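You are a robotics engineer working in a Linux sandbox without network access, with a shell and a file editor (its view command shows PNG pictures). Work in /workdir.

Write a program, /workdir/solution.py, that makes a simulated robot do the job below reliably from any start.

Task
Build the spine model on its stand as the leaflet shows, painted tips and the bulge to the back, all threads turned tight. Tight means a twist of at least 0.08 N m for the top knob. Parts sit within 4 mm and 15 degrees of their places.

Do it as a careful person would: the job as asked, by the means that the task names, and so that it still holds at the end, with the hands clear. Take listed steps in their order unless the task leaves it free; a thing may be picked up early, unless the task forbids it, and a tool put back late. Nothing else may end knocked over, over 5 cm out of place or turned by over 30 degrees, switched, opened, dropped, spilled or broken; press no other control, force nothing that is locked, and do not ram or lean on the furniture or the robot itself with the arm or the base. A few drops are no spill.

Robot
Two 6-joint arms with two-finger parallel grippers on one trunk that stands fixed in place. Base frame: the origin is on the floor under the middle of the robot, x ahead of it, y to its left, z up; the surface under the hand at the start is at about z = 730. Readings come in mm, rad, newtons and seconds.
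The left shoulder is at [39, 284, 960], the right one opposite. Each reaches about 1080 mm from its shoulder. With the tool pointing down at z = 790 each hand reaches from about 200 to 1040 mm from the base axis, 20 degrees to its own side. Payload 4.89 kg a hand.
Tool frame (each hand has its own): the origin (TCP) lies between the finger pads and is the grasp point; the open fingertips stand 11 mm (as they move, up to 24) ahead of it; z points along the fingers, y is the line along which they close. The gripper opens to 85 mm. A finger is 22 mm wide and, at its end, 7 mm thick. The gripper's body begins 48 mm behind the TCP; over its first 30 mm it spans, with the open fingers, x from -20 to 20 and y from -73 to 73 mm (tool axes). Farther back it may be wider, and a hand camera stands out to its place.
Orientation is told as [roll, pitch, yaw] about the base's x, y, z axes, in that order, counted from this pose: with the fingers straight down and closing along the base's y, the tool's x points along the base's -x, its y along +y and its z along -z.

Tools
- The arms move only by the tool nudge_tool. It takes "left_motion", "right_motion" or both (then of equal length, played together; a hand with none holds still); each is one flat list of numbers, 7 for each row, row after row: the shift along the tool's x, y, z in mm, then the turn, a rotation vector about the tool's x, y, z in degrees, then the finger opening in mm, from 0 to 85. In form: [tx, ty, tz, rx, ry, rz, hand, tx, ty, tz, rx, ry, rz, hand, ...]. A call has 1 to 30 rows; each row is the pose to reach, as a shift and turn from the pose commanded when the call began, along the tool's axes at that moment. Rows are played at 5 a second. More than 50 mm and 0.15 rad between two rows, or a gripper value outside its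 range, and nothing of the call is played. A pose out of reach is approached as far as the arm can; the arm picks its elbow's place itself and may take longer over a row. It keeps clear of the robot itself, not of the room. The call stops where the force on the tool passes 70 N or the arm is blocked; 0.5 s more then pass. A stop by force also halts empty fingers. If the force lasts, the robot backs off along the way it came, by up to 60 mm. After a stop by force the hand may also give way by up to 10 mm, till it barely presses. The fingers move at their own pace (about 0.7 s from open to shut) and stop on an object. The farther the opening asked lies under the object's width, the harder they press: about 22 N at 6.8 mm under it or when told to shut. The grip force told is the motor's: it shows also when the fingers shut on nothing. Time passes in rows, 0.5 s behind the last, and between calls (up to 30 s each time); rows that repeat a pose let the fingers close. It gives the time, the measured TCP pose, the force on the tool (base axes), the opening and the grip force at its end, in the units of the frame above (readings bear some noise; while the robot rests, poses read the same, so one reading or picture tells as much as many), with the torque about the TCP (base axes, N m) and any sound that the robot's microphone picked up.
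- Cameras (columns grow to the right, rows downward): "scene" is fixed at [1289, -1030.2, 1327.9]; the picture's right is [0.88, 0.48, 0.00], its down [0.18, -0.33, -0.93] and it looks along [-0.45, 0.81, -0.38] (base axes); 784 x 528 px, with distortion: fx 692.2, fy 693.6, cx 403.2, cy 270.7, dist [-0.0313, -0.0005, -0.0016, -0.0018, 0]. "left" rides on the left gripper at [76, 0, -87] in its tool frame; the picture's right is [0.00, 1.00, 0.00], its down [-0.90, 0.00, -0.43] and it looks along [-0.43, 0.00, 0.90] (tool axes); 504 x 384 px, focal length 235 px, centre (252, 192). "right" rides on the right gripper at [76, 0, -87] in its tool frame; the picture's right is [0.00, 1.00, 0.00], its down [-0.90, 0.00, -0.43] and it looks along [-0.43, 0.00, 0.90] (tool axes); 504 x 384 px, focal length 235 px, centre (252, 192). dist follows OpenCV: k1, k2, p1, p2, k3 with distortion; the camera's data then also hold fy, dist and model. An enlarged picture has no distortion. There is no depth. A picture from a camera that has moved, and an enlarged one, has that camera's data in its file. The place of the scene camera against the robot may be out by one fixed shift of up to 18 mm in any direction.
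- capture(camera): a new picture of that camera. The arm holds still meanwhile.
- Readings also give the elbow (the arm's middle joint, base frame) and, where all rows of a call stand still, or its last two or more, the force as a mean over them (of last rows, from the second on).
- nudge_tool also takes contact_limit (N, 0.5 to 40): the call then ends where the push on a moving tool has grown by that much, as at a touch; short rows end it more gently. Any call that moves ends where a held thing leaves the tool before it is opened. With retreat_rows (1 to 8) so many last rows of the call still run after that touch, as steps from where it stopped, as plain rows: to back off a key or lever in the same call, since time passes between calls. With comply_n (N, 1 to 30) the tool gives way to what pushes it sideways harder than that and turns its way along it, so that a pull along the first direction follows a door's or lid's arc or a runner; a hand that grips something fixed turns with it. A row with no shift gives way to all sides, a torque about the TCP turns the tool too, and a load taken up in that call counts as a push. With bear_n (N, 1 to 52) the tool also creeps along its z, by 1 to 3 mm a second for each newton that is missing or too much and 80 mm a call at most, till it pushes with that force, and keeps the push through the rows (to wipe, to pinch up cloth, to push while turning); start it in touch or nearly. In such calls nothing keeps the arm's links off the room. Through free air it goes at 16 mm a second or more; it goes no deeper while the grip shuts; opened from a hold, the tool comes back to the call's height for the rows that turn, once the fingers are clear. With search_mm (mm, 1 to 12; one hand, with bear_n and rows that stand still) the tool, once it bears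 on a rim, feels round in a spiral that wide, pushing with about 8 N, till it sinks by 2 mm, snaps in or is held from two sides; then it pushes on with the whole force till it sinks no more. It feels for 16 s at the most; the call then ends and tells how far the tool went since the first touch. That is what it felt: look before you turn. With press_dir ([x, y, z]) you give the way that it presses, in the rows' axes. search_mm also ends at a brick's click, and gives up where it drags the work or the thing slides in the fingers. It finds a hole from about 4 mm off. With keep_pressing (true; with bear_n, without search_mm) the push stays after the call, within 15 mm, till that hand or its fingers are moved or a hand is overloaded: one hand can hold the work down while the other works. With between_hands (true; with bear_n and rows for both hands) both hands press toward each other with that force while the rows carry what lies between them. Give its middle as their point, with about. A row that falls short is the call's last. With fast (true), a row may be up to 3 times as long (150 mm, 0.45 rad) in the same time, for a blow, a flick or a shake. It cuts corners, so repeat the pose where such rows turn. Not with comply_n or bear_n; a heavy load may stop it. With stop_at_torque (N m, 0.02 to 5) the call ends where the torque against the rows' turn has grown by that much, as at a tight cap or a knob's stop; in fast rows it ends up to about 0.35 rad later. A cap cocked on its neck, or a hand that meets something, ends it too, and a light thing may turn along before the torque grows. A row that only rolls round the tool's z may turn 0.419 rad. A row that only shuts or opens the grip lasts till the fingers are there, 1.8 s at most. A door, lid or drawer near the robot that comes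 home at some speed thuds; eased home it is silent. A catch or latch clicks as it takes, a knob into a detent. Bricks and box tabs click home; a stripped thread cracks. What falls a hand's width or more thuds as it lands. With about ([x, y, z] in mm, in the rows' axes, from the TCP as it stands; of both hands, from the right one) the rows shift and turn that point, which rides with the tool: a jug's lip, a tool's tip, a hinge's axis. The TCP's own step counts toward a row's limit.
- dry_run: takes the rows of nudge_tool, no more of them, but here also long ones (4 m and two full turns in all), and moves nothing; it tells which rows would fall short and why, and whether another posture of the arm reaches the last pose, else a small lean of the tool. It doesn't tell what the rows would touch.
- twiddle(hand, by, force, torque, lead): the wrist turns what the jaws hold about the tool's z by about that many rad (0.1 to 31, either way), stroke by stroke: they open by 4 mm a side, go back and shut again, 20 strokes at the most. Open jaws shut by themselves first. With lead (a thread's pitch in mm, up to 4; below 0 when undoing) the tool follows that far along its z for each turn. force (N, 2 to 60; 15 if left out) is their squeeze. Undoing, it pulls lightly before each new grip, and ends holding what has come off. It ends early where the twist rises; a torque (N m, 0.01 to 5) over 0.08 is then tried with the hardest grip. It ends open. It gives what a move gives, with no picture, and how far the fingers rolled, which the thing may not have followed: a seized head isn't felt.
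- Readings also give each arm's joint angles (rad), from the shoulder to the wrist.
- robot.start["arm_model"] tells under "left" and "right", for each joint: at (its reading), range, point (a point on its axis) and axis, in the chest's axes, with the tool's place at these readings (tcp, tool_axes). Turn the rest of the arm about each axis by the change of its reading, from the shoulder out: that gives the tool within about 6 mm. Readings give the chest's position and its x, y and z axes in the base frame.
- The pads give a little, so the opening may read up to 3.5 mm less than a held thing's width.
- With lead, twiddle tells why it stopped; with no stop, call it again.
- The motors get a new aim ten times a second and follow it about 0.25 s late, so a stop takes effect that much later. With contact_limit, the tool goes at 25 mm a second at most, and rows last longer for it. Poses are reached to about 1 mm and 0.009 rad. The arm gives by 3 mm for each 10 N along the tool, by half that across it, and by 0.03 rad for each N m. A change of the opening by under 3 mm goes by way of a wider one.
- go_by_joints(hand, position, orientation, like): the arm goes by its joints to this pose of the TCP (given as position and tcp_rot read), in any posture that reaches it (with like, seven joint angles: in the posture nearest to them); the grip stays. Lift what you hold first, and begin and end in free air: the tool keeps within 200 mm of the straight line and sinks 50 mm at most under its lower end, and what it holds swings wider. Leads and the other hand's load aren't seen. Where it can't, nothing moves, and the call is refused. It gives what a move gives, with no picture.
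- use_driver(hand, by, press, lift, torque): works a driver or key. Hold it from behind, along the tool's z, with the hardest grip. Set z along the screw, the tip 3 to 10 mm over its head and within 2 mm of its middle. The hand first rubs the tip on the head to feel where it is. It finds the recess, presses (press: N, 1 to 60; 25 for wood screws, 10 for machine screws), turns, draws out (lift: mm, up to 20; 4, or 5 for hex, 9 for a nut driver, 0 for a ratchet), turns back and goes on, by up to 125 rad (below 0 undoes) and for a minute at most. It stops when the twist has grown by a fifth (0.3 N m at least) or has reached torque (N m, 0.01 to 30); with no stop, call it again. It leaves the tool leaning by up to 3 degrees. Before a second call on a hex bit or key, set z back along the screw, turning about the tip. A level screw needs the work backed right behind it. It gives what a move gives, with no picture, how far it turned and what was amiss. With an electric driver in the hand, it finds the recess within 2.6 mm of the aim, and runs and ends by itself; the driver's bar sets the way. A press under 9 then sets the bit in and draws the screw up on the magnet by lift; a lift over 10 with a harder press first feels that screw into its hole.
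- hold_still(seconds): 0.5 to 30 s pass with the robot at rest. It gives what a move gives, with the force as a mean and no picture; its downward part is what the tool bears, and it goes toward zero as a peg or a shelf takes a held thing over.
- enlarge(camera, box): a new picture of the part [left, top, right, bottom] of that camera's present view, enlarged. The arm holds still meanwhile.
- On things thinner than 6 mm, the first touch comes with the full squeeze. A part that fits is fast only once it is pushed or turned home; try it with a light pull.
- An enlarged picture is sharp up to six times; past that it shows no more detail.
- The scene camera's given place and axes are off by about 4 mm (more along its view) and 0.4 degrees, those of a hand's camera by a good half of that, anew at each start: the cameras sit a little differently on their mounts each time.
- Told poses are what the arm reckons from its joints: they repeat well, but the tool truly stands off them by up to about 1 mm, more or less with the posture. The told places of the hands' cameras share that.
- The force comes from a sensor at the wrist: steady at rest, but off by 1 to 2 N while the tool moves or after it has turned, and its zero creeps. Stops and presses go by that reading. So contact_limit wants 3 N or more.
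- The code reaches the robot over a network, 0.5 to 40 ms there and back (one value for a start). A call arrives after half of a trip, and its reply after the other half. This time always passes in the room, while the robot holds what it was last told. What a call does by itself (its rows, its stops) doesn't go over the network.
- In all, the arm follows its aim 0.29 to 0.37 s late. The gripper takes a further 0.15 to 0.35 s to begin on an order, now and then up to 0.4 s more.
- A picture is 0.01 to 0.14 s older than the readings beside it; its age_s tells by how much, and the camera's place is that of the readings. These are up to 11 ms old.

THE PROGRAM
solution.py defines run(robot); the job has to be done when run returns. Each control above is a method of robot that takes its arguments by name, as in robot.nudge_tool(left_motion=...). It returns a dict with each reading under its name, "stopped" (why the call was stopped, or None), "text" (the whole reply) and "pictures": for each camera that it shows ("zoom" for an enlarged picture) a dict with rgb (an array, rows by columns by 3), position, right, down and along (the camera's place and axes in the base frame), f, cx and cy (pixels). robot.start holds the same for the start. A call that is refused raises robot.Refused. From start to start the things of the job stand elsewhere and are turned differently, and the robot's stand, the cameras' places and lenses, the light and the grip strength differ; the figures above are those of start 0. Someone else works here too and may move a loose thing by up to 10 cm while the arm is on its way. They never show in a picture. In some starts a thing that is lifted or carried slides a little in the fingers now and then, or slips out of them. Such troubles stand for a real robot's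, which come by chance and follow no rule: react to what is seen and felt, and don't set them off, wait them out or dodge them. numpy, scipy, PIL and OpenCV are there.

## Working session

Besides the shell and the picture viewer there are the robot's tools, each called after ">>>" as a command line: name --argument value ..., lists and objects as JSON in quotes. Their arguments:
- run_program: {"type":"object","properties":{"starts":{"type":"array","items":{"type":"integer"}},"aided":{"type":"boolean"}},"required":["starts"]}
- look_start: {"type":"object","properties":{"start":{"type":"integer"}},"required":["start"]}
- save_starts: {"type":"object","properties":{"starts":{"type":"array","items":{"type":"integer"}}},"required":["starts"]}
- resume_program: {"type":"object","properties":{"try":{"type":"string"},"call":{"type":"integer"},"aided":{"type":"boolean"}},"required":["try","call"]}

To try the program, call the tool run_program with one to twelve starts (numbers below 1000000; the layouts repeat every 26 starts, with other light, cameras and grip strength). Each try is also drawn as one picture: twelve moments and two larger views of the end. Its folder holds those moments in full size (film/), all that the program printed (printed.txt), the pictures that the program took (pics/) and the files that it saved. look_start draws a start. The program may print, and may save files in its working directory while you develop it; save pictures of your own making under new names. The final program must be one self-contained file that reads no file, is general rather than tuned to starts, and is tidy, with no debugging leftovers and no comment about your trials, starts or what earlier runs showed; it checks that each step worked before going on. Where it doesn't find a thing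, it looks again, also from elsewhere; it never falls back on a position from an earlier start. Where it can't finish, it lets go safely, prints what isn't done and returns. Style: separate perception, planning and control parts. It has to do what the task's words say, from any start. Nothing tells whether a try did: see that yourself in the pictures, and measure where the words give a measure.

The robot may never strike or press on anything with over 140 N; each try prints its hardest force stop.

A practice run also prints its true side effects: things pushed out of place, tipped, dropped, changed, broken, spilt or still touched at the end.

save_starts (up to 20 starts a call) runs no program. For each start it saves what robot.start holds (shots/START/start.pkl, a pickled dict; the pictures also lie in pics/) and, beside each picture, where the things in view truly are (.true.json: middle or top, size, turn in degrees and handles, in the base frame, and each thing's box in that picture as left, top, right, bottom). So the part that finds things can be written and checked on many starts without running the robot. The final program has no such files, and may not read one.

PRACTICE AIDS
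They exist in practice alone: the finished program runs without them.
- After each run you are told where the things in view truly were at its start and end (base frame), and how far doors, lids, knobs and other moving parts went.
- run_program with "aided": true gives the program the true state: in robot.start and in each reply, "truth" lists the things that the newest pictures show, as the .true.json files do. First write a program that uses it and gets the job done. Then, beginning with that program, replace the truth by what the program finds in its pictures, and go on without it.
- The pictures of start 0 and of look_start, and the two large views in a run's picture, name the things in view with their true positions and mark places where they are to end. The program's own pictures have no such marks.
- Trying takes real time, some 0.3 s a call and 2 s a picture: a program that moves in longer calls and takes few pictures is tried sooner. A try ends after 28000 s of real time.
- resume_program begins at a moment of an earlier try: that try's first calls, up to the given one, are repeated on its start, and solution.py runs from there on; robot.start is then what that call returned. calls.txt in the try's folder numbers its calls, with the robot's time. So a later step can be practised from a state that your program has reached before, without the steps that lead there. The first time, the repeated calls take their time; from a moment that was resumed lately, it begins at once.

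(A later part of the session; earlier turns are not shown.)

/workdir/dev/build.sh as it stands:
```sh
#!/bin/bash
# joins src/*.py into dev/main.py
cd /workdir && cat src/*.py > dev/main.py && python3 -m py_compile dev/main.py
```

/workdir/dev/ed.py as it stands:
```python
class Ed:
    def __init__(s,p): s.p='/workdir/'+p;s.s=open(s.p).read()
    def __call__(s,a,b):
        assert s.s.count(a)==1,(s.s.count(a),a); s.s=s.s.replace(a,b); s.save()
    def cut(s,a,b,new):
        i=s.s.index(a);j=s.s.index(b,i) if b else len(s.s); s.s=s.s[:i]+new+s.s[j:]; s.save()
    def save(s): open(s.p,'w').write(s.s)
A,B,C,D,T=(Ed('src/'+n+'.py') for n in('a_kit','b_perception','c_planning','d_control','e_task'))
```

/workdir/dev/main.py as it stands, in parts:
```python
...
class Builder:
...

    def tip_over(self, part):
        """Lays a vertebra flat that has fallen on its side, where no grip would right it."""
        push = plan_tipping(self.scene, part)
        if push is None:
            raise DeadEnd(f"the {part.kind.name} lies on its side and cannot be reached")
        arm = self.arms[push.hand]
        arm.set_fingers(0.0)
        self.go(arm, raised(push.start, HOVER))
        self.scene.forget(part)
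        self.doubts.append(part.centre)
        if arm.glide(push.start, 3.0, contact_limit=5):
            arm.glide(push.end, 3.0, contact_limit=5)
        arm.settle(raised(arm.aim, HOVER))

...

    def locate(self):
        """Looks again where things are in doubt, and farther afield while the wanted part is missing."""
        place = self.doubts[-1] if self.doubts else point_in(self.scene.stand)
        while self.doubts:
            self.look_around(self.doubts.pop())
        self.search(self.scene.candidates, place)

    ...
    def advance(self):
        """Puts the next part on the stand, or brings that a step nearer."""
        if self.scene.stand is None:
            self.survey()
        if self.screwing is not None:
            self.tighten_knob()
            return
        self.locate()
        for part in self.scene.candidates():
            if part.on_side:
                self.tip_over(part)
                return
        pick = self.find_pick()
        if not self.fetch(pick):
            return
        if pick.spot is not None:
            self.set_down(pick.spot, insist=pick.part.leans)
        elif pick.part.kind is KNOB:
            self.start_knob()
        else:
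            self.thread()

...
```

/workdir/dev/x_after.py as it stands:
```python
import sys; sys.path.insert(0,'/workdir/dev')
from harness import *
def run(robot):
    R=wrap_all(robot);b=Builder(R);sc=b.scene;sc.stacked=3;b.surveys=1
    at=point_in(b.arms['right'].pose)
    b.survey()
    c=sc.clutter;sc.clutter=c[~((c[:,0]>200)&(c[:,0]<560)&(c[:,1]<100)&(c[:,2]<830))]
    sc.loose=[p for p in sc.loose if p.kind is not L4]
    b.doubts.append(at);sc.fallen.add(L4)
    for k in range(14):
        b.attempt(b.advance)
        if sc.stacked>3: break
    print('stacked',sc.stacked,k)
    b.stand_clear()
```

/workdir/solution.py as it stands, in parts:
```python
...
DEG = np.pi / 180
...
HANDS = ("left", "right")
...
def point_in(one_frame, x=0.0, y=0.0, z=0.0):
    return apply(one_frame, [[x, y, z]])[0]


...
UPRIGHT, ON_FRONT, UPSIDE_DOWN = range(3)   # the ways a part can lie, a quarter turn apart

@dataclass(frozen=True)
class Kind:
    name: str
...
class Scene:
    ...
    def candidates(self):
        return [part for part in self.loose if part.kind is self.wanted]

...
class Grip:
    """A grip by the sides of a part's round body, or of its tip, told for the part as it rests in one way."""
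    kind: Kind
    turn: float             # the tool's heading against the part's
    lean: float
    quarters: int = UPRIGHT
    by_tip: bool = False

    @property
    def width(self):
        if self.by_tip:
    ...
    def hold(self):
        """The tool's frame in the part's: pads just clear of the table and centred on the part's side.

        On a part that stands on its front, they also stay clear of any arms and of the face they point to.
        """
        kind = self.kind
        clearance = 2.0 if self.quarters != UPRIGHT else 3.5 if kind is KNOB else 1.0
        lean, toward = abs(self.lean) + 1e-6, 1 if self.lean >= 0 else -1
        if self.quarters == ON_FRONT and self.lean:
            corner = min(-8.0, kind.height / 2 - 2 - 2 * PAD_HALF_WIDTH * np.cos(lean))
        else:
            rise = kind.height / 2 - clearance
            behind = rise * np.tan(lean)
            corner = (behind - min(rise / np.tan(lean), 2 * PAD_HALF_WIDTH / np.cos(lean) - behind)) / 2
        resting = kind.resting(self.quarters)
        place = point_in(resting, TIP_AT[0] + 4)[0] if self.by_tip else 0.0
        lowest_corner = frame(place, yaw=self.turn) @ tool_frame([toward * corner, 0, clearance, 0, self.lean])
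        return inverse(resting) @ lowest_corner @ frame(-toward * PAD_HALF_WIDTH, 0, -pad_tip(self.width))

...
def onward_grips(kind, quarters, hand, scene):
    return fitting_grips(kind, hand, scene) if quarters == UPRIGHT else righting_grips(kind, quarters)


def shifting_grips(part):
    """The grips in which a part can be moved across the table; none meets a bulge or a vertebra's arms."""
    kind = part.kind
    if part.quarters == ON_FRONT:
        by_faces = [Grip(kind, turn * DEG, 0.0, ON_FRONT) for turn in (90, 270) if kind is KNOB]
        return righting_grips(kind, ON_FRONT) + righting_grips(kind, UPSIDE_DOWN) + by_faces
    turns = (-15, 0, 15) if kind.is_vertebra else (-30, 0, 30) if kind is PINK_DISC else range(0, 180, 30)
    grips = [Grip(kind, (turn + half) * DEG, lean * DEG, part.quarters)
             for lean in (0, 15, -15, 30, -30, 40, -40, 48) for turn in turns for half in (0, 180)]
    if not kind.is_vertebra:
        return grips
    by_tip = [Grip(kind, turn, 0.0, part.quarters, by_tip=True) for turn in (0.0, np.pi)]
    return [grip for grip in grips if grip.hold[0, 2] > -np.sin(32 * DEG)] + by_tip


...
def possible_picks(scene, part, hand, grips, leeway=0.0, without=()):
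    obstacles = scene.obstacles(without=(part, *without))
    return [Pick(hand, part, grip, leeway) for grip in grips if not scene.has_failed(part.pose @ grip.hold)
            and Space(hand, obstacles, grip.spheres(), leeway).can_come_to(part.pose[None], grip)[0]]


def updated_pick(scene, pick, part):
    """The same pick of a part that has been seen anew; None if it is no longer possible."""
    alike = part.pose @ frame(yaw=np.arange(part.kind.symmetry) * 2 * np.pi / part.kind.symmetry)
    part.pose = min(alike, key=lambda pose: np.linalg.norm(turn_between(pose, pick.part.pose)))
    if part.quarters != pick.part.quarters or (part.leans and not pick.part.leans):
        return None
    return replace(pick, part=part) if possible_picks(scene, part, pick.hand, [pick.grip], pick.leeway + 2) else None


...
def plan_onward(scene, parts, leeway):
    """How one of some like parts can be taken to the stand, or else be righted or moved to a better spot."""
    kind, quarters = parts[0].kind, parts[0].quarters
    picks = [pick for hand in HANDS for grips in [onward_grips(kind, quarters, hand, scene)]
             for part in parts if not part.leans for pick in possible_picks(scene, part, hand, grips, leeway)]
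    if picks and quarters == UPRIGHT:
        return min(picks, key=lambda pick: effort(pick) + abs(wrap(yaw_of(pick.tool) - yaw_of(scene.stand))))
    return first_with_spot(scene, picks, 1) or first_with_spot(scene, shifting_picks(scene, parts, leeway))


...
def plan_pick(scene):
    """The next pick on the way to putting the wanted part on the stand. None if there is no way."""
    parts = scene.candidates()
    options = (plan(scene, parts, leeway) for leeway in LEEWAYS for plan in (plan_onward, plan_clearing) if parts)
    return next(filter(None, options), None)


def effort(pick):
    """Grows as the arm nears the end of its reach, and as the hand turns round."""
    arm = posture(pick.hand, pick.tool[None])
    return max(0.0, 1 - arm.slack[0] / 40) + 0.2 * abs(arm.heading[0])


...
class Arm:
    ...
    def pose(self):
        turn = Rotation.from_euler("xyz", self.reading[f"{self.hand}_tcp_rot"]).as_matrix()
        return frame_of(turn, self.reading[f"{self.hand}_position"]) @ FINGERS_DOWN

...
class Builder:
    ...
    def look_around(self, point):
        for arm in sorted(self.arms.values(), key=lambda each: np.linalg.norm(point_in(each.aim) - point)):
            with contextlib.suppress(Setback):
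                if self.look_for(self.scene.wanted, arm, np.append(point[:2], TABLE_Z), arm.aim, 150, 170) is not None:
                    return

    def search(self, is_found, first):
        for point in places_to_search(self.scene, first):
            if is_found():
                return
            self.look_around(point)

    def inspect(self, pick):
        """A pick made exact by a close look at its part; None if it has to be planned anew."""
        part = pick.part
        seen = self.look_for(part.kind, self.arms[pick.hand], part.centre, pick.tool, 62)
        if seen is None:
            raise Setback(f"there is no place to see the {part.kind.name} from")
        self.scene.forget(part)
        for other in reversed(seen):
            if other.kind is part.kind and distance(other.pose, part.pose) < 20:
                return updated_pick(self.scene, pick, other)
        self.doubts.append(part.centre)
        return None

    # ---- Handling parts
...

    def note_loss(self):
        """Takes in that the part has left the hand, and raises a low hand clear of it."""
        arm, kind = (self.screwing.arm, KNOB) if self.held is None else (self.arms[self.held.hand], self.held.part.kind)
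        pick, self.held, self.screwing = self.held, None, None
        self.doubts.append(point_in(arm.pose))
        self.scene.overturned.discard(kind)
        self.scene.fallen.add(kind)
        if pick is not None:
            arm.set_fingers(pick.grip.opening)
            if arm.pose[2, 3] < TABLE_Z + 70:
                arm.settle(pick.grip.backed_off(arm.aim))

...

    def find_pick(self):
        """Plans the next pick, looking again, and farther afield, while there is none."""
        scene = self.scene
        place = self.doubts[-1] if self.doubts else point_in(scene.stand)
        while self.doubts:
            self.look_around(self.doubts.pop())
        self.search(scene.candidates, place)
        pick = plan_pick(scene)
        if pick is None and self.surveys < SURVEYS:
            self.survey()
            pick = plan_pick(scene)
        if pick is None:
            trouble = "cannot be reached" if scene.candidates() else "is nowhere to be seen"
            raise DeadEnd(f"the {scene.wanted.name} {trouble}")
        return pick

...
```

```bash
cd /workdir && cp dev/final_v5.py solution.py; for r in $(ls runs | tail -2); do echo == $r; grep -vE "^ {6}" runs/$r/log.txt | cut -c1-170 | head -36; grep -A7 tip_over runs/$r/log.txt | head -9 | cut -c1-200; done
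```

```text
== 056_start5220
[2 t=0] survey
    stand [ 614.5   46.  1074. ] 90 12 [array([-0.25, -1.7 ,  0.07]), array([-0.39,  1.78,  4.83])]
[88 t=422] look_around [481.7  16.9 937.7]
    saw ['L3 (yellow tip) [ 585.8 -118.4  730. ] 89 0.53', 'T12 (blue tip) [ 448.6 -100.   730. ] -63 0.56', 'L1 (teal tip) [449.5  94.1 730. ] 89 0.58', 'blue disc [ 628
[91 t=451] look_around [539.5  -29.03 730.  ]
    saw ['blue disc [669.3 -88.6 730. ] 174 0.54', 'L3 (yellow tip) [ 585.9 -118.2  730. ] 89 0.55', 'T12 (blue tip) [448.8 -99.8 730. ] -64 0.56', 'blue disc [ 628.8 -17
[94 t=456] look_around [389.5  -29.03 730.  ]
    saw ['T12 (blue tip) [ 448.1 -100.   730. ] -62 0.57', 'L1 (teal tip) [449.   94.1 730. ] 90 0.59', 'T11 (purple tip) [328.2  -6.6 730. ] 123 0.61', 'L4 (orange tip) 
[97 t=464] tip_over L4 (orange tip) [403.6 -45.4 752. ] 69 0.81 SIDE q1
[102 t=480] look_around [384.92 -50.26 763.35]
    saw ['T12 (blue tip) [ 448.  -100.2  730. ] -62 0.59', 'T11 (purple tip) [328.2  -6.8 730. ] 123 0.60', 'L4 (orange tip) [380.  -95.6 752.7] -120 0.80 SIDE q1']
[105 t=484] tip_over L4 (orange tip) [380.  -95.6 752.7] -120 0.80 SIDE q1
[110 t=500] look_around [370.81 -77.37 761.81]
    saw ['T12 (blue tip) [ 449.3 -101.   730. ] -64 0.55', 'T11 (purple tip) [329.6  -7.7 730. ] 123 0.60', 'L4 (orange tip) [377.2 -95.3 751.8] 68 0.76 SIDE q1']
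[113 t=504] tip_over L4 (orange tip) [377.2 -95.3 751.8] 68 0.76 SIDE q1
[118 t=520] look_around [358.82 -99.94 763.68]
    saw ['T12 (blue tip) [ 448.1 -100.5  730. ] -64 0.55', 'T11 (purple tip) [328.3  -6.9 730. ] 122 0.56', 'L4 (orange tip) [ 385.8 -136.   747.5] 57 0.80 q1']
[121 t=524] inspect left L4 (orange tip) [ 385.8 -136.   747.5] 57 0.80 q1 turn 0 lean -45 -> [466.4   7.  747.5] 80
    saw ['L4 (orange tip) [ 386.  -136.2  747.5] 58 0.76 q1']
    => inspect left L4 (orange tip) [ 386.  -136.2  747.5] 58 0.76 q1 turn 0 lean -45 -> [466.4   7.  747.5] 80
[124 t=530] take left L4 (orange tip) [ 386.  -136.2  747.5] 58 0.76 q1 turn 0 lean -45 -> [466.4   7.  747.5] 80
[129 t=541] set_down [466.4   7.  747.5] 80
[135 t=552] inspect left L4 (orange tip) [466.4   7.  747.5] 80 0.00 q1 turn 180 lean -45 -> [436.  301.3 730. ] 80
    saw ['L4 (orange tip) [465.9   8.5 747.5] 80 0.81 q1']
    => inspect left L4 (orange tip) [465.9   8.5 747.5] 80 0.81 q1 turn 180 lean -45 -> [436.  301.3 730. ] 80
[140 t=563] take left L4 (orange tip) [465.9   8.5 747.5] 80 0.81 q1 turn 180 lean -45 -> [436.  301.3 730. ] 80
[145 t=573] set_down [436.  301.3 730. ] 80
[152 t=587] measure_stand right
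     {'right': '[ 617.3   47.9 1074. ] 90'}
[162 t=603] inspect right L4 (orange tip) [436.  301.3 730. ] 80 0.00 turn 0 lean 40
    saw ['L4 (orange tip) [437.  300.3 730. ] 70 0.38']
    => inspect right L4 (orange tip) [437.  300.3 730. ] 70 0.38 turn 0 lean 40
[166 t=609] take right L4 (orange tip) [437.  300.3 730. ] 70 0.38 turn 0 lean 40
[170 t=618] is_upside_down right L4 (orange tip) [437.  300.3 730. ] 70 0.38 turn 0 lean 40
    => is_upside_down False
[172 t=619] thread
[97 t=464] tip_over L4 (orange tip) [403.6 -45.4 752. ] 69 0.81 SIDE q1
       98 nudge l 1 {} [417.0, -28.6, 999.1] [1.8, 0.7, 3.1] [-0.08, 0.27, -0.01] 0.0  
       99 nudge l 6 {} [403.6, -23.8, 833.0] [2.7, 1.3, 4.0] [-0.16, 0.4, 0.0] 0.0  
       100 nudge l 15 {'contact_limit': 5} [403.8, -24.1, 788.3] [0.3, -0.1, -0.4] [0.01, 0.05, 0.0] 0.0  
       101 nudge l 18 {'contact_limit': 5} [386.6, -70.6, 800.4] [-0.2, 0.7, 0.2] [-0.06, -0.01, -0.01] 0.0  
       102 nudge l 5 {} [386.7, -70.3, 846.0] [-0.6, -0.2, 0.2] [0.05, -0.09, -0.02] 0.0  
[102 t=480] look_around [384.92 -50.26 763.35]
       103 nudge l 5 {} [410.6, -57.4, 998.2] [-0.3, -0.2, 0.9] [0.03, -0.06, -0.04] 0.0  
--
== 057_start5220
[2 t=0] survey
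    stand [ 614.8   46.4 1074. ] 90 12 [array([-0.69, -1.84, -0.07]), array([-0.48,  1.78,  3.14])]
[88 t=421] look_around [486.6  16.9 937.8]
    saw ['L3 (yellow tip) [ 586.1 -118.3  730. ] 88 0.53', 'T12 (blue tip) [445.6 -98.3 730. ] -48 0.57', 'L1 (teal tip) [449.7  94.2 730. ] 89 0.58', 'blue disc [ 629.  
[91 t=455] tip_over L4 (orange tip) [409.5 -65.4 752.8] 180 0.72 SIDE q1
[96 t=474] look_around [420.73 -82.6  761.6 ]
    saw ['T11 (purple tip) [328.9  -7.  730. ] 122 0.57', 'T12 (blue tip) [445.4 -98.6 730. ] -47 0.59', 'L4 (orange tip) [381.3 -66.7 752.1] 180 0.80 SIDE q1']
[99 t=477] tip_over L4 (orange tip) [381.3 -66.7 752.1] 180 0.80 SIDE q1
[104 t=495] look_around [392.52 -82.55 763.17]
    saw ['T11 (purple tip) [329.   -5.8 730. ] 123 0.56', 'T12 (blue tip) [445.4 -97.3 730. ] -46 0.59', 'L4 (orange tip) [379.  -46.9 747.5] 5 0.76 q1']
[107 t=499] inspect right L4 (orange tip) [379.  -46.9 747.5] 5 0.76 q1 turn 0 lean -45 -> [416.7   7.5 747.5] 80
    saw ['L4 (orange tip) [377.2 -48.1 747.5] 6 0.78 q1']
    => inspect right L4 (orange tip) [377.2 -48.1 747.5] 6 0.78 q1 turn 0 lean -45 -> [416.7   7.5 747.5] 80
[111 t=510] take right L4 (orange tip) [377.2 -48.1 747.5] 6 0.78 q1 turn 0 lean -45 -> [416.7   7.5 747.5] 80
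[116 t=520] set_down [416.7   7.5 747.5] 80
[123 t=533] inspect right L4 (orange tip) [416.7   7.5 747.5] 80 0.00 q1 turn 0 lean 45 -> [436.3 -23.3 730. ] 80
    saw ['L4 (orange tip) [417.7   9.1 747.5] 79 0.74 q1']
    => inspect right L4 (orange tip) [417.7   9.1 747.5] 79 0.74 q1 turn 0 lean 45 -> [436.3 -23.3 730. ] 80
[126 t=537] take right L4 (orange tip) [417.7   9.1 747.5] 79 0.74 q1 turn 0 lean 45 -> [436.3 -23.3 730. ] 80
[132 t=549] set_down [436.3 -23.3 730. ] 80
[138 t=561] measure_stand right
     {'right': '[ 616.6   47.6 1074. ] 90'}
[147 t=575] inspect right L4 (orange tip) [436.3 -23.3 730. ] 80 0.00 turn 0 lean 40
    saw ['L4 (orange tip) [437.4 -24.7 730. ] 71 0.50']
    => inspect right L4 (orange tip) [437.4 -24.7 730. ] 71 0.50 turn 0 lean 40
[151 t=581] take right L4 (orange tip) [437.4 -24.7 730. ] 71 0.50 turn 0 lean 40
[155 t=590] is_upside_down right L4 (orange tip) [437.4 -24.7 730. ] 71 0.50 turn 0 lean 40
    => is_upside_down False
[157 t=592] thread
[159 t=596] enter
    => enter True 22.0 [0.  2.5] 0
[173 t=624] lower
    => lower True 215.4 [0.  2.5] 0
[180 t=644] stand_clear
[91 t=455] tip_over L4 (orange tip) [409.5 -65.4 752.8] 180 0.72 SIDE q1
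       92 nudge l 1 {} [513.5, 17.4, 998.1] [0.8, 0.5, 2.8] [-0.05, 0.15, 0.0] 0.0  
       93 nudge l 6 {} [456.9, -73.7, 834.2] [2.1, 1.0, 3.5] [-0.13, 0.32, 0.01] 0.0  
       94 nudge l 16 {'contact_limit': 5} [456.7, -73.4, 789.0] [-0.2, 0.5, 0.1] [-0.06, -0.04, 0.0] 0.0  
       95 nudge l 18 {'contact_limit': 5} [407.8, -72.8, 801.3] [0.4, -0.7, -0.2] [0.1, 0.04, -0.02] 0.0  
       96 nudge l 5 {} [407.1, -72.9, 846.1] [-0.2, -1.1, 0.0] [0.14, -0.03, -0.03] 0.0  
[96 t=474] look_around [420.73 -82.6  761.6 ]
       97 nudge l 5 {} [448.0, -83.4, 999.0] [0.5, -0.9, -0.4] [0.11, 0.09, -0.04] 0.0  
--
```

```bash
cd /workdir/dev && python3 - <<'EOF'
from ed import *
C.cut('@dataclass\nclass Push:','def effort(pick):','')
T.cut('    def tip_over(self, part):','    def note_loss(self):','')
T.cut('    def locate(self):','        pick = plan_pick(scene)\n        if pick is None and','''    def find_pick(self):
        """Plans the next pick, looking again, and farther afield, while there is none."""
        scene = self.scene
        place = self.doubts[-1] if self.doubts else point_in(scene.stand)
        while self.doubts:
            self.look_around(self.doubts.pop())
        self.search(scene.candidates, place)
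''')
T('''        self.locate()
        for part in self.scene.candidates():
            if part.on_side:
                self.tip_over(part)
                return
''','')
T('''        self.doubts.append(part.centre)
        return None
''','''        if not (part.kind.is_vertebra and any(other.kind is part.kind for other in seen)):
            self.doubts.append(part.centre)
        return None
''')
C('''    """A grip by the sides of a part's round body, or of its tip, told for the part as it rests in one way."""
''','''    """A grip on a part's round body, or on its tip, told for the part as it rests in one way."""
''')
C('''        On a part that stands on its front, they also stay clear of any arms and of the face they point to.
''','''        On the rim of a part that stands on its front, they also stay clear of any arms and of the face ahead.
''')
C('''        if self.quarters == ON_FRONT and self.lean:
''','''        if self.quarters == ON_FRONT and abs(np.cos(self.turn)) > 0.5:
''')
C('''    """The grips in which a part can be moved across the table; none meets a bulge or a vertebra's arms."""
    kind = part.kind
''','''    """The grips in which a part can be moved across the table; none meets a bulge or a vertebra's arms.

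    A vertebra on its side is taken by its faces, to be set down on its front.
    """
    kind = part.kind
    if part.on_side:
        grips = [Grip(kind, turn * DEG, lean * DEG, ON_FRONT) for turn in (90, 270) for lean in (-45, -35, 35, 45)]
        return [grip for grip in grips if (part.pose @ grip.hold)[2, 2] < -0.7]
''')
C('''    if part.quarters != pick.part.quarters or (part.leans and not pick.part.leans):
''','''    if np.linalg.norm(part.pose[2, :3] - pick.part.pose[2, :3]) > 0.5 or (part.leans and not pick.part.leans):
''')
C('''    picks = [pick for hand in HANDS for grips in [onward_grips(kind, quarters, hand, scene)]
             for part in parts if not part.leans for pick in possible_picks(scene, part, hand, grips, leeway)]
''','''    ready = [part for part in parts if not (part.leans or part.on_side)]
    picks = [pick for hand in HANDS for grips in [onward_grips(kind, quarters, hand, scene)]
             for part in ready for pick in possible_picks(scene, part, hand, grips, leeway)]
''')
EOF
cd .. && bash dev/build.sh && python3 dev/lint.py; cp dev/x_after.py solution.py
```

```text
unused def run 2101
0 []
```

>>> resume_program --try "053_start5220" --call 231

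```text
start 5220: the program ran to its end; ended at 587 s after 162 calls; force stops 0; side effects: none; picture: runs/058_start5220/film.png
truly, at the start (base frame, mm): large disc middle [670.0, -88.0, 735.0], turned 81.0 degrees; red marked vertebra middle [475.0, 20.0, 745.0], turned 3.0 degrees; bulging disc middle [926.0, 162.0, 735.0], turned 89.0 degrees; orange marked vertebra middle [333.0, -97.0, 745.0], turned -10.0 degrees; large disc middle [763.0, -80.0, 735.0], turned 95.0 degrees; yellow marked vertebra middle [587.0, -94.0, 744.0], turned 0.0 degrees; large disc middle [629.0, -176.0, 735.0], turned -91.0 degrees; green marked vertebra middle [371.0, 227.0, 744.0], turned -161.0 degrees; large disc middle [759.0, 58.0, 735.0], turned -81.0 degrees; teal marked vertebra middle [450.0, 118.0, 743.0], turned 0.0 degrees; small disc middle [765.0, -14.0, 734.0], turned 87.0 degrees; blue marked vertebra middle [458.0, -107.0, 742.0], turned -145.0 degrees; small disc middle [815.0, -101.0, 734.0], turned -90.0 degrees; purple marked vertebra middle [317.0, 13.0, 741.0], turned 33.0 degrees; small disc middle [748.0, -154.0, 734.0], turned 141.0 degrees; top knob middle [940.0, 94.0, 737.0], turned 35.0 degrees
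truly, at the end (base frame, mm): large disc middle [670.0, -88.0, 735.0], turned 81.0 degrees; red marked vertebra middle [616.0, 59.0, 844.0], turned 0.0 degrees; bulging disc middle [615.0, 38.0, 855.0], turned 7.0 degrees; orange marked vertebra middle [616.0, 54.0, 877.0], turned 0.0 degrees; large disc middle [614.0, 43.0, 819.0], turned 179.0 degrees; yellow marked vertebra middle [587.0, -94.0, 744.0], turned 0.0 degrees; large disc middle [629.0, -176.0, 735.0], turned -91.0 degrees; green marked vertebra middle [371.0, 227.0, 744.0], turned -161.0 degrees; large disc middle [759.0, 58.0, 735.0], turned -81.0 degrees; teal marked vertebra middle [450.0, 118.0, 743.0], turned 0.0 degrees; small disc middle [765.0, -14.0, 734.0], turned 87.0 degrees; blue marked vertebra middle [460.0, -119.0, 742.0], turned -152.0 degrees; small disc middle [815.0, -101.0, 734.0], turned -90.0 degrees; purple marked vertebra middle [317.0, 13.0, 741.0], turned 33.0 degrees; small disc middle [748.0, -154.0, 734.0], turned 141.0 degrees; top knob middle [940.0, 94.0, 737.0], turned 35.0 degrees
stacked 4 2
```

>>> resume_program --try "054_start5220" --call 231

```text
start 5220: the program ran to its end; ended at 623 s after 168 calls; force stops 0; side effects: none; picture: runs/059_start5220/film.png
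truly, at the start (base frame, mm): large disc middle [670.0, -88.0, 735.0], turned 81.0 degrees; red marked vertebra middle [475.0, 20.0, 745.0], turned 3.0 degrees; bulging disc middle [926.0, 162.0, 735.0], turned 89.0 degrees; orange marked vertebra middle [333.0, -97.0, 745.0], turned -10.0 degrees; large disc middle [763.0, -80.0, 735.0], turned 95.0 degrees; yellow marked vertebra middle [587.0, -94.0, 744.0], turned 0.0 degrees; large disc middle [629.0, -176.0, 735.0], turned -91.0 degrees; green marked vertebra middle [371.0, 227.0, 744.0], turned -161.0 degrees; large disc middle [759.0, 58.0, 735.0], turned -81.0 degrees; teal marked vertebra middle [450.0, 118.0, 743.0], turned 0.0 degrees; small disc middle [765.0, -14.0, 734.0], turned 87.0 degrees; blue marked vertebra middle [458.0, -107.0, 742.0], turned -145.0 degrees; small disc middle [815.0, -101.0, 734.0], turned -90.0 degrees; purple marked vertebra middle [317.0, 13.0, 741.0], turned 33.0 degrees; small disc middle [748.0, -154.0, 734.0], turned 141.0 degrees; top knob middle [940.0, 94.0, 737.0], turned 35.0 degrees
truly, at the end (base frame, mm): large disc middle [670.0, -88.0, 735.0], turned 81.0 degrees; red marked vertebra middle [616.0, 59.0, 844.0], turned 0.0 degrees; bulging disc middle [615.0, 38.0, 855.0], turned 7.0 degrees; orange marked vertebra middle [614.0, 55.0, 877.0], turned 4.0 degrees; large disc middle [614.0, 43.0, 819.0], turned 179.0 degrees; yellow marked vertebra middle [587.0, -94.0, 744.0], turned 0.0 degrees; large disc middle [629.0, -176.0, 735.0], turned -91.0 degrees; green marked vertebra middle [371.0, 227.0, 744.0], turned -161.0 degrees; large disc middle [759.0, 58.0, 735.0], turned -81.0 degrees; teal marked vertebra middle [450.0, 118.0, 743.0], turned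 0.0 degrees; small disc middle [765.0, -14.0, 734.0], turned 87.0 degrees; blue marked vertebra middle [462.0, -114.0, 742.0], turned -136.0 degrees; small disc middle [815.0, -101.0, 734.0], turned -90.0 degrees; purple marked vertebra middle [317.0, 13.0, 741.0], turned 33.0 degrees; small disc middle [748.0, -154.0, 734.0], turned 141.0 degrees; top knob middle [940.0, 94.0, 737.0], turned 35.0 degrees
stacked 4 3
```

```bash
cd /workdir && cp dev/final_v5.py solution.py; for r in $(ls runs | tail -2); do echo == $r; grep -E "take|set_down|!!|thread|=> insp" runs/$r/log.txt | cut -c1-150 | head -24; grep -A11 "take.*SIDE" runs/$r/log.txt | head -12 | cut -c1-150; done
```

```text
== 058_start5220
    => inspect left L4 (orange tip) [404.4 -45.4 752.1] 70 0.80 SIDE q1 turn 270 lean -35 -> [416.7   7.5 747.5] 80
[100 t=464] take left L4 (orange tip) [404.4 -45.4 752.1] 70 0.80 SIDE q1 turn 270 lean -35 -> [416.7   7.5 747.5] 80
[106 t=474] set_down [416.7   7.5 747.5] 80
    => inspect right L4 (orange tip) [417.9   7.1 747.5] 79 0.74 q1 turn 0 lean 45 -> [411.3   1.7 730. ] 80
[117 t=496] take right L4 (orange tip) [417.9   7.1 747.5] 79 0.74 q1 turn 0 lean 45 -> [411.3   1.7 730. ] 80
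[123 t=507] set_down [411.3   1.7 730. ] 80
    => inspect right L4 (orange tip) [412.2   0.4 730. ] 89 0.49 turn 0 lean 40
[143 t=540] take right L4 (orange tip) [412.2   0.4 730. ] 89 0.49 turn 0 lean 40
[149 t=550] thread
[100 t=464] take left L4 (orange tip) [404.4 -45.4 752.1] 70 0.80 SIDE q1 turn 270 lean -35 -> [416.7   7.5 747.5] 80
       101 nudge l 5 {} [385.8, -53.6, 847.5] [2.0, 1.0, 4.3] [-0.05, 0.44, -0.08] 40.9  
       102 nudge l 3 {} [381.6, -52.2, 807.5] [1.1, 1.5, 4.8] [-0.13, 0.4, -0.1] 40.9  
       103 nudge l 1 {} [384.4, -53.4, 798.2] [1.6, 0.2, 4.9] [0.05, 0.47, -0.05] 40.9  
       104 nudge l 12 {'contact_limit': 5} [396.7, -57.7, 764.9] [0.0, 0.3, -0.5] [-0.05, -0.03, -0.02] 40.9  
       105 nudge l 1 {} [396.7, -57.7, 764.9] [0.0, -0.1, -0.2] [0.03, -0.04, 0.01] 28.9  
       106 nudge l 5 {} [396.5, -57.6, 815.1] [0.0, 0.2, -1.3] [-0.04, -0.02, -0.03] 28.9  
[106 t=474] set_down [416.7   7.5 747.5] 80
       107 nudge l 10 {} [423.3, -8.5, 803.2] [0.1, -0.1, -1.9] [0.09, 0.12, 0.03] 28.9  
       108 nudge l 2 {} [422.5, -7.9, 792.7] [0.5, -0.4, -2.4] [0.14, 0.21, 0.02] 28.9  
       109 nudge l 11 {'contact_limit': 4} [422.9, -8.3, 761.8] [0.0, 0.4, 0.0] [-0.05, -0.06, 0.03] 28.9  
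       110 nudge l 8 {'contact_limit': 3} [422.9, -8.2, 758.2] [0.3, -0.3, 1.2] [0.02, -0.04, -0.02] 28.9 stopped in row 7 (left hand): the force on t
== 059_start5220
    => inspect left L4 (orange tip) [409.4 -66.4 751.6] 180 0.70 SIDE q1 turn 90 lean 35 -> [ 337.6 -116.8  747.5] 100
[94 t=465] take left L4 (orange tip) [409.4 -66.4 751.6] 180 0.70 SIDE q1 turn 90 lean 35 -> [ 337.6 -116.8  747.5] 100
[99 t=476] set_down [ 337.6 -116.8  747.5] 100
    => inspect left L4 (orange tip) [ 350.6 -142.7  747.5] -81 0.73 q1 turn 180 lean -45 -> [443.  302.4 730. ] 100
[114 t=511] take left L4 (orange tip) [ 350.6 -142.7  747.5] -81 0.73 q1 turn 180 lean -45 -> [443.  302.4 730. ] 100
[119 t=521] set_down [443.  302.4 730. ] 100
    => inspect right L4 (orange tip) [445.1 302.  730. ] 105 0.39 turn 0 lean 40
[140 t=560] take right L4 (orange tip) [445.1 302.  730. ] 105 0.39 turn 0 lean 40
[146 t=570] thread
[94 t=465] take left L4 (orange tip) [409.4 -66.4 751.6] 180 0.70 SIDE q1 turn 90 lean 35 -> [ 337.6 -116.8  747.5] 100
       95 nudge l 4 {} [423.5, -80.7, 808.7] [2.7, 2.0, 7.1] [-0.49, 0.44, 0.13] 41.2  
       96 nudge l 2 {} [424.3, -77.6, 799.6] [2.5, 1.5, 7.1] [-0.43, 0.4, 0.13] 41.2  
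       97 nudge l 12 {'contact_limit': 5} [423.9, -69.1, 765.3] [-0.2, 0.2, 0.0] [-0.01, -0.03, -0.01] 41.2  
       98 nudge l 1 {} [423.9, -69.1, 765.4] [-0.2, 0.1, -0.1] [0.0, 0.01, 0.0] 28.3  
       99 nudge l 5 {} [423.4, -68.7, 814.7] [0.0, 0.0, -1.4] [0.03, 0.0, -0.02] 28.3  
[99 t=476] set_down [ 337.6 -116.8  747.5] 100
       100 nudge l 16 {} [348.7, -129.1, 803.2] [0.1, -0.4, -0.5] [0.04, 0.05, -0.08] 28.3  
       101 nudge l 2 {} [348.8, -129.3, 792.9] [-0.9, -1.0, -0.6] [0.13, -0.06, -0.11] 28.3  
       102 nudge l 11 {'contact_limit': 4} [348.9, -129.8, 762.2] [0.9, -0.3, -0.5] [0.04, 0.11, -0.04] 28.3  
       103 nudge l 8 {'contact_limit': 3} [349.0, -130.1, 759.3] [-1.1, -0.2, 0.9] [0.02, -0.17, 0.0] 28.3 stopped in row 7 (left hand): the force on 
       104 nudge l 1 {} [349.0, -130.1, 759.3] [-1.4, 0.0, 0.1] [0.0, -0.18, 0.02] 41.2  
```

```bash
cd /workdir && bash dev/build.sh && python3 dev/lint.py; cp dev/main.py solution.py && cp dev/main.py dev/final_v6.py && wc -l solution.py && head -60 solution.py
```

```text
unused def run 2101
0 []
2110 solution.py
"""Builds the spine model on its stand.

Both hand cameras survey the table. Each part is then gripped from its front with the hand leaning
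back, so that the bar passes in front of the gripper, is guided down the bar to its seat and let go.
A part that cannot be gripped that way where it lies is first moved, by either hand, to a free spot.
Last, the knob is screwed down.

Units are mm, rad, N and N m. A frame is a 4 x 4 matrix. The frame of a part has its origin in the
middle of the underside, x to the back and z up. A stance is a tool pose with a level closing line:
[x, y, z, heading, lean], the fingers pointing toward `heading`, `lean` away from straight down.
"""
import contextlib
import functools
import itertools
from dataclasses import dataclass, field, replace

import cv2
import numpy as np
from scipy.sparse.csgraph import dijkstra
from scipy.spatial import cKDTree
from scipy.spatial.transform import Rotation

# ======================================================================================================
# Geometry
# ======================================================================================================

DEG = np.pi / 180
TABLE_Z = 730.0
HANDS = ("left", "right")
SIDE = {"left": 1, "right": -1}
FINGERS_DOWN = np.diag([-1.0, 1.0, -1.0, 1.0])


def frame(x=0.0, y=0.0, z=0.0, yaw=0.0, pitch=0.0):
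    """The frame at (x, y, z), turned about z and then about its own y. Arrays give arrays of frames."""
    x, y, z, yaw, pitch = np.broadcast_arrays(x, y, z, yaw, pitch)
    c, s, cp, sp, zero = np.cos(yaw), np.sin(yaw), np.cos(pitch), np.sin(pitch), np.zeros(x.shape)
    rows = [[c * cp, -s, c * sp, x], [s * cp, c, s * sp, y], [-sp, zero, cp, z], [zero, zero, zero, zero + 1]]
    return np.moveaxis(np.array(rows, float), (0, 1), (-2, -1))


def frame_of(axes, position):
    result = np.eye(4)
    result[:3, :3], result[:3, 3] = axes, position
    return result


def apply(frames, points):
    """Points (n x 3) given in a frame, or in each of several, as seen from outside."""
    return np.asarray(points, float) @ np.swapaxes(frames[..., :3, :3], -1, -2) + frames[..., None, :3, 3]


def point_in(one_frame, x=0.0, y=0.0, z=0.0):
    return apply(one_frame, [[x, y, z]])[0]


def inverse(frames):
    return np.linalg.inv(frames)
```

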